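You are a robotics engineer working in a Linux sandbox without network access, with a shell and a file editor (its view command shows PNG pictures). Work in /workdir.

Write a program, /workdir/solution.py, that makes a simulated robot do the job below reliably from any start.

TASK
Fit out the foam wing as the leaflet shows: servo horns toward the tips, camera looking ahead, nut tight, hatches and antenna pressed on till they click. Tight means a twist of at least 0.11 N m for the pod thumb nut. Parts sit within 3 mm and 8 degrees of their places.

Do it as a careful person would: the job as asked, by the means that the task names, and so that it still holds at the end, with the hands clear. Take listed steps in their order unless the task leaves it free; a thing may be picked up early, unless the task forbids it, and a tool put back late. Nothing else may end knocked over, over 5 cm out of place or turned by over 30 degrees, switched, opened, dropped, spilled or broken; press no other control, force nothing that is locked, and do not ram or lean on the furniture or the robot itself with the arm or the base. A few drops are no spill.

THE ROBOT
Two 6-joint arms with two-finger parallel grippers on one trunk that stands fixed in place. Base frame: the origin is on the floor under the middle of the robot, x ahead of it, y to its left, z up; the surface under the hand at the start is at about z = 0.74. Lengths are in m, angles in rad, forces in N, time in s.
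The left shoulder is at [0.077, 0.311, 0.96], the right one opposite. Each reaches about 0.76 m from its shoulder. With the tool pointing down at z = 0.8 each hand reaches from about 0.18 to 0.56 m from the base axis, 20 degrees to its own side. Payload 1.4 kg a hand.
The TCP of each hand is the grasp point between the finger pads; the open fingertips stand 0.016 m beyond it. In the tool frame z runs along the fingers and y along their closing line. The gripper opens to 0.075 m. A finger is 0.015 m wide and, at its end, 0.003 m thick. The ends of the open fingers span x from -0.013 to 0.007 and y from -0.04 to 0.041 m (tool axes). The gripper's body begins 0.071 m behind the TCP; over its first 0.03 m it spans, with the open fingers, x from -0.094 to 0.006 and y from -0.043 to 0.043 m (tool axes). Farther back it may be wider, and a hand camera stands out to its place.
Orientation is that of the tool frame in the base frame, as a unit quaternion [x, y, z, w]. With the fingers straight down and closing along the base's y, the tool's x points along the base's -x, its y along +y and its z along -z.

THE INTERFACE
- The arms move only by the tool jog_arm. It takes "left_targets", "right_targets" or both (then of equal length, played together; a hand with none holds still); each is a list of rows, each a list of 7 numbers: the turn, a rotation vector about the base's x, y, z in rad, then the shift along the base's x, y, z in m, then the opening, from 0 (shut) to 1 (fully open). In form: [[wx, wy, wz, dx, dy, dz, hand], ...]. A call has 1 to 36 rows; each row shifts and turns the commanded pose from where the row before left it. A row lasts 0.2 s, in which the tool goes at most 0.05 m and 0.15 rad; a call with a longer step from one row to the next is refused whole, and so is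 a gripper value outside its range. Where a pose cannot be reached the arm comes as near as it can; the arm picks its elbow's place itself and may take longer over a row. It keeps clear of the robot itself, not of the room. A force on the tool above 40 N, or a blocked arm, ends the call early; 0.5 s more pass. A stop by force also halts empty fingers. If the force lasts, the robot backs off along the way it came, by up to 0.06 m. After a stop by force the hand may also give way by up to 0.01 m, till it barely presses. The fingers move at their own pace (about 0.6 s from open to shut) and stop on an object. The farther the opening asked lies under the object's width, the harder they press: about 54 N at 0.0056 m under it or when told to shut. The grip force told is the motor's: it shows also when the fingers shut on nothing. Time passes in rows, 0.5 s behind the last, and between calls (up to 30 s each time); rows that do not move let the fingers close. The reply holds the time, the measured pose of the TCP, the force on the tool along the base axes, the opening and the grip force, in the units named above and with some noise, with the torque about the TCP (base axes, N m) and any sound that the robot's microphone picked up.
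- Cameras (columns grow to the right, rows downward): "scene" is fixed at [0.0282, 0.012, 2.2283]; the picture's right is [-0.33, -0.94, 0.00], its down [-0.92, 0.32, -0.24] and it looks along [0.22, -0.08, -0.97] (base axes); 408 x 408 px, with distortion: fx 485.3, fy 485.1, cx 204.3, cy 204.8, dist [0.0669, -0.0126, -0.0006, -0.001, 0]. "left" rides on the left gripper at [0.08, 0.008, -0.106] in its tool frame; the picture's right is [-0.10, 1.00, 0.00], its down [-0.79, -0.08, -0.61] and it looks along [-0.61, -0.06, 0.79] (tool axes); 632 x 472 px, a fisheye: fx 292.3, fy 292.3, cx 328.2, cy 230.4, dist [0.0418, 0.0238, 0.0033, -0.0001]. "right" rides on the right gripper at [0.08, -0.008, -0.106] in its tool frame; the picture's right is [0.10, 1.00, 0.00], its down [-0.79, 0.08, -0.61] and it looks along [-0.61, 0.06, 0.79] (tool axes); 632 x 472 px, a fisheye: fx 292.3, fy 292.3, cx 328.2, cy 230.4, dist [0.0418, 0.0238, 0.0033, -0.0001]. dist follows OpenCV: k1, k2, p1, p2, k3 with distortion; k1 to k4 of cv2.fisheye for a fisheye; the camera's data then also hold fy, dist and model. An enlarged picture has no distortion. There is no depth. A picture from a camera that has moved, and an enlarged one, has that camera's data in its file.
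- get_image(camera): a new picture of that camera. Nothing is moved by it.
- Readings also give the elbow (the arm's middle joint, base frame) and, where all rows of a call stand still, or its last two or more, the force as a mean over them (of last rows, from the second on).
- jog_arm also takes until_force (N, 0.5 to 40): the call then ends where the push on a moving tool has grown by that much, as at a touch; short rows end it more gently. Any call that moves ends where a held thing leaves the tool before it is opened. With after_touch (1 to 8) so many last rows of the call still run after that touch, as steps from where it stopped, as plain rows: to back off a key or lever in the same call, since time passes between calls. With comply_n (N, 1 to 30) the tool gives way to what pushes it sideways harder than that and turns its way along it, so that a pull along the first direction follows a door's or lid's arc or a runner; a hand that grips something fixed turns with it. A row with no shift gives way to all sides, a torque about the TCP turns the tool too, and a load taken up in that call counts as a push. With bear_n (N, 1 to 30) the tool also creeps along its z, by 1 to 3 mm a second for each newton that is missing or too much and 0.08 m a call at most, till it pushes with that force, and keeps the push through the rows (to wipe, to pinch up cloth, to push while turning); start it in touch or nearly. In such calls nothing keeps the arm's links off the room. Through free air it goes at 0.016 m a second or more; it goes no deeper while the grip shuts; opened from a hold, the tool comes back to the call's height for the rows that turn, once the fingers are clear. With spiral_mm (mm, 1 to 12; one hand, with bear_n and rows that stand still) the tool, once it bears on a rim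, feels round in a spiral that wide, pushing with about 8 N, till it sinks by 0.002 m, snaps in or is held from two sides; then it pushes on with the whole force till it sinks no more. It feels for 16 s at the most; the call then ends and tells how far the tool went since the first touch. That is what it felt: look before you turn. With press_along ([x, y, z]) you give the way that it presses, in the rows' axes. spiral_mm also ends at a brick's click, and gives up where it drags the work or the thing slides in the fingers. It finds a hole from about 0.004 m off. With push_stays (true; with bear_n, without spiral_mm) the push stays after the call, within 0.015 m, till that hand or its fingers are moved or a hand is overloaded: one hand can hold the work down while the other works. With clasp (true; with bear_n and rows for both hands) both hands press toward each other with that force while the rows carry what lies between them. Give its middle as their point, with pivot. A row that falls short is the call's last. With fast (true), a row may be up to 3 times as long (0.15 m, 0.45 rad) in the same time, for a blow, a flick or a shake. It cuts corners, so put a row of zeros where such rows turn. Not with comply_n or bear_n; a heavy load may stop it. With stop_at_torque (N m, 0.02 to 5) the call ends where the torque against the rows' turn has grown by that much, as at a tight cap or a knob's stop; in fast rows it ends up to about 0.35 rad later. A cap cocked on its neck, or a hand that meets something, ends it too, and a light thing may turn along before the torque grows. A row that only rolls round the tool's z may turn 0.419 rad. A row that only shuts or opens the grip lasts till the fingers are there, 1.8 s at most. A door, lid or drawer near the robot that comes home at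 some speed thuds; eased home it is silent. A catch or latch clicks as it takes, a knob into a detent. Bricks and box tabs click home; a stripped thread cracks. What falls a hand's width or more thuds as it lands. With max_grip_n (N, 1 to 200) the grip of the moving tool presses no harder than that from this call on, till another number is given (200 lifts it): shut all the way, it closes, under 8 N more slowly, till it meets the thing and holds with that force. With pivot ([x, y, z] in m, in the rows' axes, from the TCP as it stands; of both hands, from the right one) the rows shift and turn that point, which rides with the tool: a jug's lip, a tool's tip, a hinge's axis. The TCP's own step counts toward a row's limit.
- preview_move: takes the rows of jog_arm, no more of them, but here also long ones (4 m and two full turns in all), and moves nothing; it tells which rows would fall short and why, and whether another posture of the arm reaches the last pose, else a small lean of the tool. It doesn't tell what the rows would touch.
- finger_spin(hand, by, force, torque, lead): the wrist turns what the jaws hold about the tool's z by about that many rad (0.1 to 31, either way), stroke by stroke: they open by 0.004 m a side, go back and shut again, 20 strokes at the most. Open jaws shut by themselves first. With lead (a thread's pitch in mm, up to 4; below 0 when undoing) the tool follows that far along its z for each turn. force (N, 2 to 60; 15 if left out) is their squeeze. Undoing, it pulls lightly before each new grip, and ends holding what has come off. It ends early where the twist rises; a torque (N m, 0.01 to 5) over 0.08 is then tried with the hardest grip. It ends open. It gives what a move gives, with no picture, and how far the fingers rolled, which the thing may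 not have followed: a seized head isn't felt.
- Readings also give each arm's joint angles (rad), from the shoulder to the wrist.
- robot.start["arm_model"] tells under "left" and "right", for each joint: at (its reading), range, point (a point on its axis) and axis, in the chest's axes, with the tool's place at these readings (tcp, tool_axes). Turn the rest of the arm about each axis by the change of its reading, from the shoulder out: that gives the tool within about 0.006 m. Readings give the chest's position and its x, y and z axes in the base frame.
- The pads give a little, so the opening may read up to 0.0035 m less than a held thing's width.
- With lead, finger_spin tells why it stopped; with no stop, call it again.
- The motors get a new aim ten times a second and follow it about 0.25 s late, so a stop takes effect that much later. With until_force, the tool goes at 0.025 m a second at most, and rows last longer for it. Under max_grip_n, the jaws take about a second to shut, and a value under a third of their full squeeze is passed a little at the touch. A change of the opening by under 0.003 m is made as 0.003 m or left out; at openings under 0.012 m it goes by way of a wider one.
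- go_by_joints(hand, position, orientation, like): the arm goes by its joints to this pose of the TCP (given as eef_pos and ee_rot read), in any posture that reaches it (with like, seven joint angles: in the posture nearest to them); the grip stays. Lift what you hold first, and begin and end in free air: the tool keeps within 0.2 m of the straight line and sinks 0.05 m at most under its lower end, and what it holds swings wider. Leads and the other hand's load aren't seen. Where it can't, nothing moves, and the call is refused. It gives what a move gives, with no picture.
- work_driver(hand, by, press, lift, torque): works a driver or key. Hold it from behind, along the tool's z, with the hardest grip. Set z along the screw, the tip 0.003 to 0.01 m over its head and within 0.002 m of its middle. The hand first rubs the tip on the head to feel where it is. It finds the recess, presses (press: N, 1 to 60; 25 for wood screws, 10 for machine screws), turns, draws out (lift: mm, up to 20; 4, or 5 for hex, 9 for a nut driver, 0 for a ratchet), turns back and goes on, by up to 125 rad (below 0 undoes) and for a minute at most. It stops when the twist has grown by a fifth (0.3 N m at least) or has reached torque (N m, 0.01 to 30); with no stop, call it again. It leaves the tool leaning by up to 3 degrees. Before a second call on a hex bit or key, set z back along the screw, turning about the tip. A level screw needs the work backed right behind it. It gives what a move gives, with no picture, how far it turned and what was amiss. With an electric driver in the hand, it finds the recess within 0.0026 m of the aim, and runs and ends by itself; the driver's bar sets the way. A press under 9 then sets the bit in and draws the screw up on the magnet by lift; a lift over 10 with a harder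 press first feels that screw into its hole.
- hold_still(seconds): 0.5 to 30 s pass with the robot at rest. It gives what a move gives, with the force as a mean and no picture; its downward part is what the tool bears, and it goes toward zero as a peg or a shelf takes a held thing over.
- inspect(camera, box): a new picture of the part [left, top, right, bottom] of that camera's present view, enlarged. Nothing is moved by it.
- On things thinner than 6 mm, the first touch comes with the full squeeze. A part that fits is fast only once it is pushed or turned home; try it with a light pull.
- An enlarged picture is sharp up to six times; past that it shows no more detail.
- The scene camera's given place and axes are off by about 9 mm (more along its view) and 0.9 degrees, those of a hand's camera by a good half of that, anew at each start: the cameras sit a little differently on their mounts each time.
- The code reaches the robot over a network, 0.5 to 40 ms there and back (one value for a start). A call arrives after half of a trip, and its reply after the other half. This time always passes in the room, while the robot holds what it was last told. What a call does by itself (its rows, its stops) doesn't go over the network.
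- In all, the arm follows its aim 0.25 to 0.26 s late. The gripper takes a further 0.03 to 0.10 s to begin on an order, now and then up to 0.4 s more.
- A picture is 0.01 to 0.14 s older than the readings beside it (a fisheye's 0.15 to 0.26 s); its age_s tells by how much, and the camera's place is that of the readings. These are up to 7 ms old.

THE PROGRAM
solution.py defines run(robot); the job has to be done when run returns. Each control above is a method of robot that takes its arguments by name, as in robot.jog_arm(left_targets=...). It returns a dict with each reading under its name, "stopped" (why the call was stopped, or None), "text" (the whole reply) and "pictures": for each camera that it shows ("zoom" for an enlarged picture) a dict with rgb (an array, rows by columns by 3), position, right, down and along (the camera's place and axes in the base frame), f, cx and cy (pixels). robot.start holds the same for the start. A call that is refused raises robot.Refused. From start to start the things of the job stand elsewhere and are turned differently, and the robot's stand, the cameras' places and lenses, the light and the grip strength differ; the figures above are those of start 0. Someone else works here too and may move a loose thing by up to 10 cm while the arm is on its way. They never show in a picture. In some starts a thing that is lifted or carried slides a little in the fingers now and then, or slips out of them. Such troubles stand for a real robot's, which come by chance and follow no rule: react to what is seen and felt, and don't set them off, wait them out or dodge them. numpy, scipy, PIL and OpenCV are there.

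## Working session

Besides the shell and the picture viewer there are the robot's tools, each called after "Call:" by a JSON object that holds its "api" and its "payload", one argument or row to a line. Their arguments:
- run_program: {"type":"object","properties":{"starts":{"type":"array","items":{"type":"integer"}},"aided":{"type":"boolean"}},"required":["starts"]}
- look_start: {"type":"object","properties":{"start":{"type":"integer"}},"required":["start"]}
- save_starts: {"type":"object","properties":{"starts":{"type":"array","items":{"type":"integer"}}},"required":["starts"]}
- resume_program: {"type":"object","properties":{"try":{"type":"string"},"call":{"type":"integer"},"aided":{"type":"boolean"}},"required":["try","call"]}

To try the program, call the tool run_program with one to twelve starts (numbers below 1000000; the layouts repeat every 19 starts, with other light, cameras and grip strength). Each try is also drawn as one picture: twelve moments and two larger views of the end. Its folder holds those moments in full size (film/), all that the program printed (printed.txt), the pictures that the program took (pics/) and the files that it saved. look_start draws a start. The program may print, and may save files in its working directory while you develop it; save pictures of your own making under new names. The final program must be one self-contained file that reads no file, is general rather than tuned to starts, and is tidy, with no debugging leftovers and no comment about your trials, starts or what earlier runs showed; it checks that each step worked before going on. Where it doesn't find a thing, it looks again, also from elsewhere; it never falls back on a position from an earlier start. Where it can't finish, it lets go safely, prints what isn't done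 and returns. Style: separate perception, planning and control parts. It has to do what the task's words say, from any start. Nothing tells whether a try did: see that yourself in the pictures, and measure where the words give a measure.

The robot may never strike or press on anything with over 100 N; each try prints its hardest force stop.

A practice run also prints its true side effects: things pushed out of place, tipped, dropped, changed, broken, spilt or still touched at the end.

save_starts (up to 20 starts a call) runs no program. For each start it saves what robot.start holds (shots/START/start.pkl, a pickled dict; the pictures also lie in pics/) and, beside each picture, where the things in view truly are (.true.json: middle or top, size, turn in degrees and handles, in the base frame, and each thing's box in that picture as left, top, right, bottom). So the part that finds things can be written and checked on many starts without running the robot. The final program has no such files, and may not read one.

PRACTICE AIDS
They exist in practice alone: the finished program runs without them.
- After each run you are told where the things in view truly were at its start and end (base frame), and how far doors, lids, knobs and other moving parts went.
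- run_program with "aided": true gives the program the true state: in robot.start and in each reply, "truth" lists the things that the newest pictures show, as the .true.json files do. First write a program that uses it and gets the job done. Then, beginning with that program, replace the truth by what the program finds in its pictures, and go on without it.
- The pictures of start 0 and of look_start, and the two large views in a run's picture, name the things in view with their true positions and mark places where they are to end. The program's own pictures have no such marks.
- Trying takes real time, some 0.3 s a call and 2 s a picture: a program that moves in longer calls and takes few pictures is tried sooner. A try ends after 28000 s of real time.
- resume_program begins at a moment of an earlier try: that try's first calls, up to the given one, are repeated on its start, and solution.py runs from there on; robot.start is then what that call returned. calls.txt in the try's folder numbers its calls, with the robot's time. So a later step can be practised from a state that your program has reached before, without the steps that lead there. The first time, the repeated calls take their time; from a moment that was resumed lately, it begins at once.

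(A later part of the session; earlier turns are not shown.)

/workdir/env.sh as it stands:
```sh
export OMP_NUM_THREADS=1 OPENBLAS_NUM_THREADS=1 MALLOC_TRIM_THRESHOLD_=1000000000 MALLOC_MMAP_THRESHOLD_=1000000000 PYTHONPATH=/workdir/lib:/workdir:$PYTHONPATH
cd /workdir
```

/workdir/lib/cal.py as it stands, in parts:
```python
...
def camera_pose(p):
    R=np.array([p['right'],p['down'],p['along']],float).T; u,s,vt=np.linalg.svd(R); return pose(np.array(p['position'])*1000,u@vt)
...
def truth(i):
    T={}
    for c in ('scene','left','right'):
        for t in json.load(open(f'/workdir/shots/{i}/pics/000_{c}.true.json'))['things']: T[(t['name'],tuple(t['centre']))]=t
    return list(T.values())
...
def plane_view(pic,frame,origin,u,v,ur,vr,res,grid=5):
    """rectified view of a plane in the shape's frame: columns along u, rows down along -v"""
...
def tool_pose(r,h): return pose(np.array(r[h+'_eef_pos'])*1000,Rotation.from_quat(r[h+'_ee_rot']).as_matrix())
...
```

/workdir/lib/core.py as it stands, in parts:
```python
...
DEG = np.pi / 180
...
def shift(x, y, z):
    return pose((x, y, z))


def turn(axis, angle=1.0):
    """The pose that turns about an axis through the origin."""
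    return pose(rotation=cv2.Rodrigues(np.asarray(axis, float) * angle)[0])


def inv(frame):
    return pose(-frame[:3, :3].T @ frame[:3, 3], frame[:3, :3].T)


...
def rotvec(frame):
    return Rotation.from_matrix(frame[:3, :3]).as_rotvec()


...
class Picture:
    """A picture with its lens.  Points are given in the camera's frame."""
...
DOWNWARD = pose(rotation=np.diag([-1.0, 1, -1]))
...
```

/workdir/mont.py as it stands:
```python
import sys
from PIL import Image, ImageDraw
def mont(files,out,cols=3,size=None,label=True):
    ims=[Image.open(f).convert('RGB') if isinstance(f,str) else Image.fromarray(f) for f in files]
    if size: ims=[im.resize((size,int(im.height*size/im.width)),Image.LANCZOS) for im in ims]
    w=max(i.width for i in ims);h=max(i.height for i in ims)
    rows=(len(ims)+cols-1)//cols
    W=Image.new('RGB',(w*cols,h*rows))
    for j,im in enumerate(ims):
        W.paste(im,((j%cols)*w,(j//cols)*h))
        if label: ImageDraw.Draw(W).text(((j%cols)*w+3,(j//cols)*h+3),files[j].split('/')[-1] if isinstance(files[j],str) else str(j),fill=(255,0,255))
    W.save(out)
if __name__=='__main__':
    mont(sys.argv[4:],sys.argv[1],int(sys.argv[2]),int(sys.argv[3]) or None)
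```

View /workdir/v/a.png

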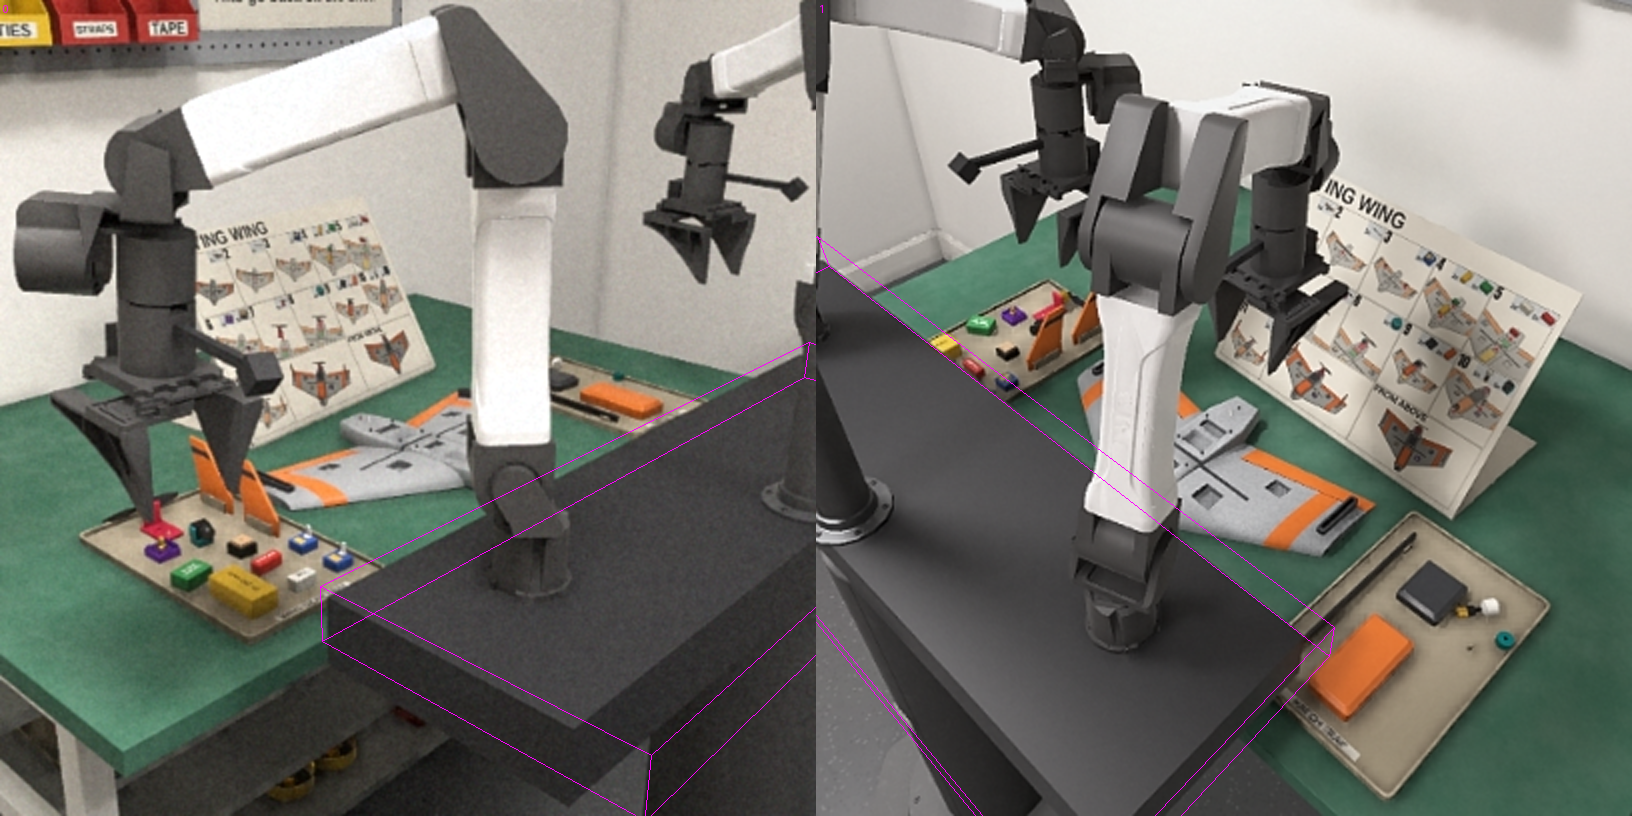

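View /workdir/v/b.png

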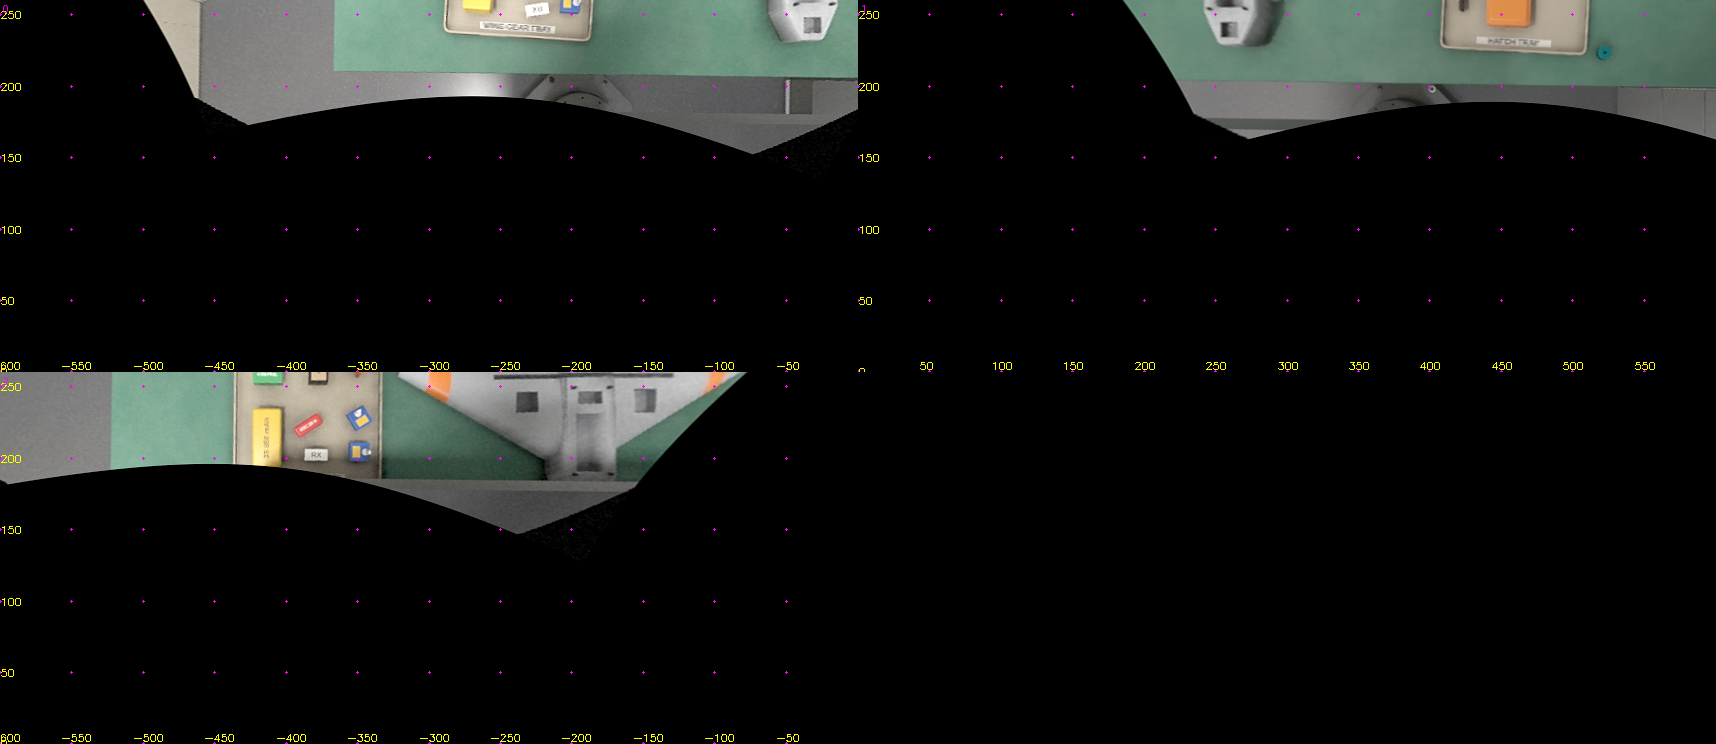

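```bash
cd /workdir; source env.sh; cat > t3.py <<'E'
from cal import *
ims=[]
for i in range(19):
    r=pickle.load(open(f'shots/{i}/start.pkl','rb')); s=r['pictures']['scene']; p=Picture({**s,'dist':None}); T=truth(i); w=[t for t in T if t['name']=='foam wing'][0]
    sp=[t for t in T if t['name']=='carbon spar'][0]; fin=min([t for t in T if t['name']=='wing fin'],key=lambda t:t['centre'][0])
    print(i,np.array(s['position']),'wing',w['centre'][:2],w['yaw']+90,'spar',sp['centre'][:2],'fin',fin['centre'][:2],'min x',min((t['centre'][0],t['name']) for t in T))
    if s['position'][2]>1.9 and len(ims)<4: ims.append(plane_view(p,inv(camera_pose(s)),(0,0,880),-Y,X,(-550,550),(-100,300),1.2,grid=50))
mont(ims,'v/b.png',2)
E
python3 t3.py
```

```text
0 [0.03 0.01 2.23] wing [0.391, -0.112] 1.0 spar [0.407, -0.394] fin [0.424, 0.167] min x (0.283, 'radio receiver')
1 [-0.02  0.02  2.21] wing [0.381, -0.07] 1.0 spar [0.389, -0.355] fin [0.424, 0.208] min x (0.287, 'radio receiver')
2 [0.2  0.07 1.88] wing [0.433, -0.173] 5.0 spar [0.452, -0.452] fin [0.471, 0.108] min x (0.336, 'radio receiver')
3 [0.05 0.1  2.18] wing [0.446, -0.122] -4.0 spar [0.455, -0.425] fin [0.471, 0.158] min x (0.32, 'satellite receiver')
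4 [0.16 0.79 1.15] wing [0.413, -0.072] 2.0 spar [0.417, -0.386] fin [0.421, 0.208] min x (0.214, 'motor driver')
5 [ 0.14 -0.25  1.86] wing [0.418, -0.121] -2.0 spar [0.41, -0.392] fin [0.421, 0.158] min x (0.236, 'servo')
6 [-0.41  0.95  1.33] wing [0.459, -0.018] 2.0 spar [0.46, -0.304] fin [0.471, 0.258] min x (0.336, 'radio receiver')
7 [ 0.33 -0.98  1.05] wing [0.344, -0.067] 1.0 spar [0.379, -0.374] fin [0.371, 0.208] min x (0.189, 'wing camera')
8 [-0.16 -0.71  1.87] wing [0.471, -0.03] 0.0 spar [0.462, -0.336] fin [0.474, 0.272] min x (0.324, 'pod thumb nut')
9 [0.33 0.92 1.09] wing [0.404, -0.122] 1.0 spar [0.383, -0.405] fin [0.418, 0.161] min x (0.285, 'radio receiver')
10 [-0.01 -0.96  1.21] wing [0.323, -0.132] 0.0 spar [0.376, -0.42] fin [0.373, 0.148] min x (0.219, 'servo')
11 [-0.02 -0.15  1.78] wing [0.269, 0.037] 1.0 spar [0.292, -0.255] fin [0.322, 0.31] min x (0.187, 'radio receiver')
12 [-0.07  0.82  1.1 ] wing [0.43, -0.071] -2.0 spar [0.44, -0.351] fin [0.471, 0.208] min x (0.312, 'radio receiver')
13 [0.03 0.03 1.77] wing [0.342, -0.071] -2.0 spar [0.37, -0.376] fin [0.373, 0.203] min x (0.239, 'radio receiver')
14 [-0.2  -0.64  1.54] wing [0.294, -0.125] 0.0 spar [0.306, -0.405] fin [0.321, 0.158] min x (0.186, 'radio receiver')
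15 [-0.2   0.95  2.21] wing [0.447, 0.011] 0.0 spar [0.452, -0.252] fin [0.486, 0.325] min x (0.343, 'radio receiver')
16 [0.25 0.99 1.64] wing [0.348, -0.11] 1.0 spar [0.384, -0.403] fin [0.37, 0.173] min x (0.237, 'radio receiver')
17 [-0.17 -0.33  2.09] wing [0.353, -0.169] 1.0 spar [0.385, -0.444] fin [0.371, 0.108] min x (0.236, 'radio receiver')
18 [-0.02  1.23  1.26] wing [0.336, 0.031] -2.0 spar [0.333, -0.239] fin [0.368, 0.32] min x (0.225, 'servo')
```

View /workdir/v/b.png

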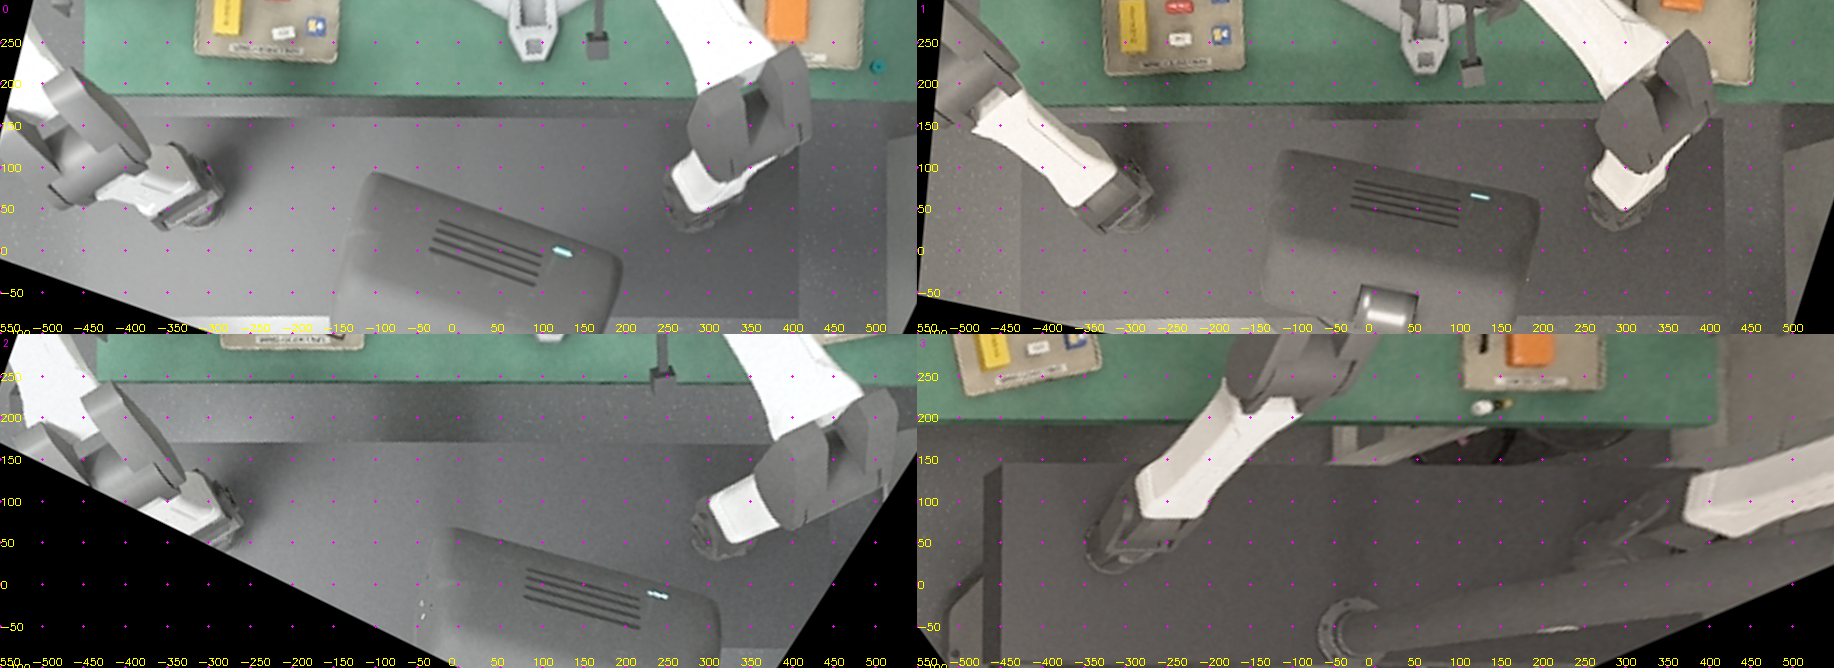

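```bash
cd /workdir; source env.sh; cat > solution.py <<'E'
import sys; sys.path.insert(0,'/workdir/lib')
from cal import *
def run(robot):
    h='right'; a=tool_pose(robot.start,h); out=[]
    def rows(P):
        R=[]; c=a
        for p in P: R.append([*map(float,rotvec(p@inv(c))),*map(float,(p[:3,3]-c[:3,3])/1000),0.4]); c=p
        return R
    for y,z in ((-20,775),(-20,860),(-20,920)):
      for hd in (0,90,180):
        for tilt in ((0,20,40,60) if z<800 else (0,)):
            R=turn(Y,tilt*DEG)@turn(Z,hd*DEG)@DOWNWARD
            P=[shift(330,y,900)@turn(Z,hd*DEG/2)@DOWNWARD,shift(330,y,900)@R]+[shift(330-8*k,y,z)@R for k in range(32)]
            r=robot.preview_move(right_targets=rows(P)); print(y,z,hd,tilt,r['text'][:420].replace('\n',' | '))
E
echo
```

```text
(no output)
```

Call:
{"api": "run_program", "payload": {
  "starts": [11],
  "aided": true
}}

```text
start 11: the program ran to its end; ended at 0 s after 18 calls; force stops 0; side effects: none; picture: runs/010_start11/film.png
truly, at the start (base frame, m): foam wing middle [0.269, 0.037, 0.758], turned -89.0 degrees; carbon spar middle [0.292, -0.255, 0.75], turned 2.0 degrees; wing battery middle [0.207, 0.422, 0.756], turned -90.0 degrees; radio receiver middle [0.187, 0.362, 0.751], turned -90.0 degrees; autopilot module middle [0.287, 0.422, 0.752], turned -90.0 degrees; motor driver middle [0.223, 0.372, 0.751], turned -56.0 degrees; wing camera middle [0.344, 0.36, 0.757], turned -90.0 degrees; satellite receiver middle [0.287, 0.36, 0.752], turned -90.0 degrees; video transmitter middle [0.345, 0.422, 0.755], turned -90.0 degrees; servo middle [0.191, 0.308, 0.756], turned -90.0 degrees; servo middle [0.233, 0.308, 0.756], turned 33.0 degrees; wing fin middle [0.322, 0.31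, 0.783], turned -90.0 degrees; wing fin middle [0.404, 0.311, 0.783], turned -90.0 degrees; motor pod middle [0.399, 0.393, 0.759], turned -90.0 degrees; nose hatch middle [0.224, -0.318, 0.753], turned -88.0 degrees; tail hatch middle [0.352, -0.312, 0.752], turned -88.0 degrees
truly, at the end (base frame, m): foam wing middle [0.269, 0.037, 0.758], turned -89.0 degrees; carbon spar middle [0.292, -0.255, 0.75], turned 2.0 degrees; wing battery middle [0.207, 0.422, 0.756], turned -90.0 degrees; radio receiver middle [0.187, 0.362, 0.751], turned -90.0 degrees; autopilot module middle [0.287, 0.422, 0.752], turned -90.0 degrees; motor driver middle [0.223, 0.372, 0.751], turned -56.0 degrees; wing camera middle [0.344, 0.36, 0.757], turned -90.0 degrees; satellite receiver middle [0.287, 0.36, 0.752], turned -90.0 degrees; video transmitter middle [0.345, 0.422, 0.755], turned -90.0 degrees; servo middle [0.191, 0.308, 0.756], turned -90.0 degrees; servo middle [0.233, 0.308, 0.756], turned 33.0 degrees; wing fin middle [0.322, 0.31, 0.783], turned -90.0 degrees; wing fin middle [0.404, 0.311, 0.783], turned -90.0 degrees; motor pod middle [0.399, 0.393, 0.759], turned -90.0 degrees; nose hatch middle [0.224, -0.318, 0.753], turned -88.0 degrees; tail hatch middle [0.352, -0.312, 0.752], turned -88.0 degrees
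right hand would fall short: row 2, 3, 4, 5, 6, 7, 8, 9, 10, 11, 12, 13, 14, 15, 16, 17, 18, 19, 20, 21, 22, 23, 24, 25, 26, 27, 28, 29, 30, 31, 32, 33, 34 (row 2: joint 4 at its end (1 is at the shoulder); short by 0.001 m and 0.838 rad; no clear posture reaches the last pose from here)
-20 775 180 0 right hand would fall short: row 2, 3, 4, 5, 6, 7, 8, 9, 10, 11, 12, 13, 14, 15, 16, 17, 18, 19, 20, 21, 22, 23, 24, 25, 26, 27, 28, 29, 30, 31, 32, 33, 34 (row 2: joint 6 at its end (1 is at the shoulder); short by 0.003 m and 0.175 rad; no clear posture reaches the last pose from here)
-20 775 180 20 right hand would fall short: row 2, 3, 4, 5, 6, 7, 8, 9, 10, 11, 12, 13, 14, 15, 16, 17, 18, 19, 20, 21, 22, 23, 24, 25, 26, 27, 28, 29, 30, 31, 32, 33, 34 (row 2: joint 6 at its end (1 is at the shoulder); short by 0.002 m and 0.297 rad; no clear posture reaches the last pose from here)
-20 775 180 40 right hand would fall short: row 2, 3, 4, 5, 6, 7, 8, 9, 10, 11, 12, 13, 14, 15, 16, 17, 18, 19, 20, 21, 22, 23, 24, 25, 26, 27, 28, 29, 30, 31, 32, 33, 34 (row 2: joint 4 at its end (1 is at the shoulder); short by 0.001 m and 0.506 rad; no clear posture reaches the last pose from here)
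-20 775 180 60 right hand would fall short: row 2, 3, 4, 5, 6, 7, 8, 9, 10, 11, 12, 13, 14, 15, 16, 17, 18, 19, 20, 21, 22, 23, 24, 25, 26, 27, 28, 29, 30, 31, 32, 33, 34 (row 2: joint 4 at its end (1 is at the shoulder); short by 0.003 m and 0.855 rad; no clear posture reaches the last pose from here)
-20 860 0 0 right hand would fall short: row 24, 25, 26, 27, 28, 29, 30, 31, 32, 33, 34 (row 24: the arm would meet the robot's body; short by 0.009 m and 0.0 rad; no clear posture reaches the last pose from here)
-20 860 90 0 right hand would fall short: row 19, 20, 21, 22, 23, 24, 25, 26, 27, 28, 29, 30, 31, 32, 33, 34 (row 19: the arm would meet the robot's body; short by 0.005 m and 0.0 rad; no clear posture reaches the last pose from here)
-20 860 180 0 right hand would fall short: row 2, 3, 4, 5, 6, 7, 8, 9, 10, 11, 12, 23, 24, 25, 26, 27, 28, 29, 30, 31, 32, 33, 34 (row 2: joint 6 at its end (1 is at the shoulder); short by 0.003 m and 0.175 rad; no clear posture reaches the last pose from here)
-20 920 0 0 every row is in reach
-20 920 90 0 every row is in reach
-20 920 180 0 right hand would fall short: row 2, 3, 4, 5, 6, 7, 8, 9, 10, 11, 12 (row 2: joint 6 at its end (1 is at the shoulder); short by 0.003 m and 0.175 rad; another posture of the arm reaches the last pose)
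```

```bash
cd /workdir; cat runs/010_start11/printed.txt | head -8 | sed -E 's/(, [0-9]+)+ \(/ ... (/'
```

```text
-20 775 0 0 right hand would fall short: row 24 ... (row 24: the arm would meet the robot's body; short by 0.009 m and 0.0 rad; no clear posture reaches the last pose from here)
-20 775 0 20 right hand would fall short: row 25 ... (row 25: the arm would meet the robot's body; short by 0.01 m and 0.0 rad; no clear posture reaches the last pose from here)
-20 775 0 40 right hand would fall short: row 2 ... (row 2: joint 4 at its end (1 is at the shoulder); short by 0.001 m and 0.384 rad; no clear posture reaches the last pose from here)
-20 775 0 60 right hand would fall short: row 2 ... (row 2: joint 4 at its end (1 is at the shoulder); short by 0.001 m and 0.733 rad; no clear posture reaches the last pose from here)
-20 775 90 0 right hand would fall short: row 17 ... (row 17: the arm would meet the robot's body; short by 0.009 m and 0.0 rad; no clear posture reaches the last pose from here)
-20 775 90 20 right hand would fall short: row 2 ... (row 2: joint 4 at its end (1 is at the shoulder); short by 0.002 m and 0.087 rad; no clear posture reaches the last pose from here)
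-20 775 90 40 right hand would fall short: row 2 ... (row 2: joint 4 at its end (1 is at the shoulder); short by 0.001 m and 0.524 rad; no clear posture reaches the last pose from here)
-20 775 90 60 right hand would fall short: row 2 ... (row 2: joint 4 at its end (1 is at the shoulder); short by 0.001 m and 0.838 rad; no clear posture reaches the last pose from here)
```

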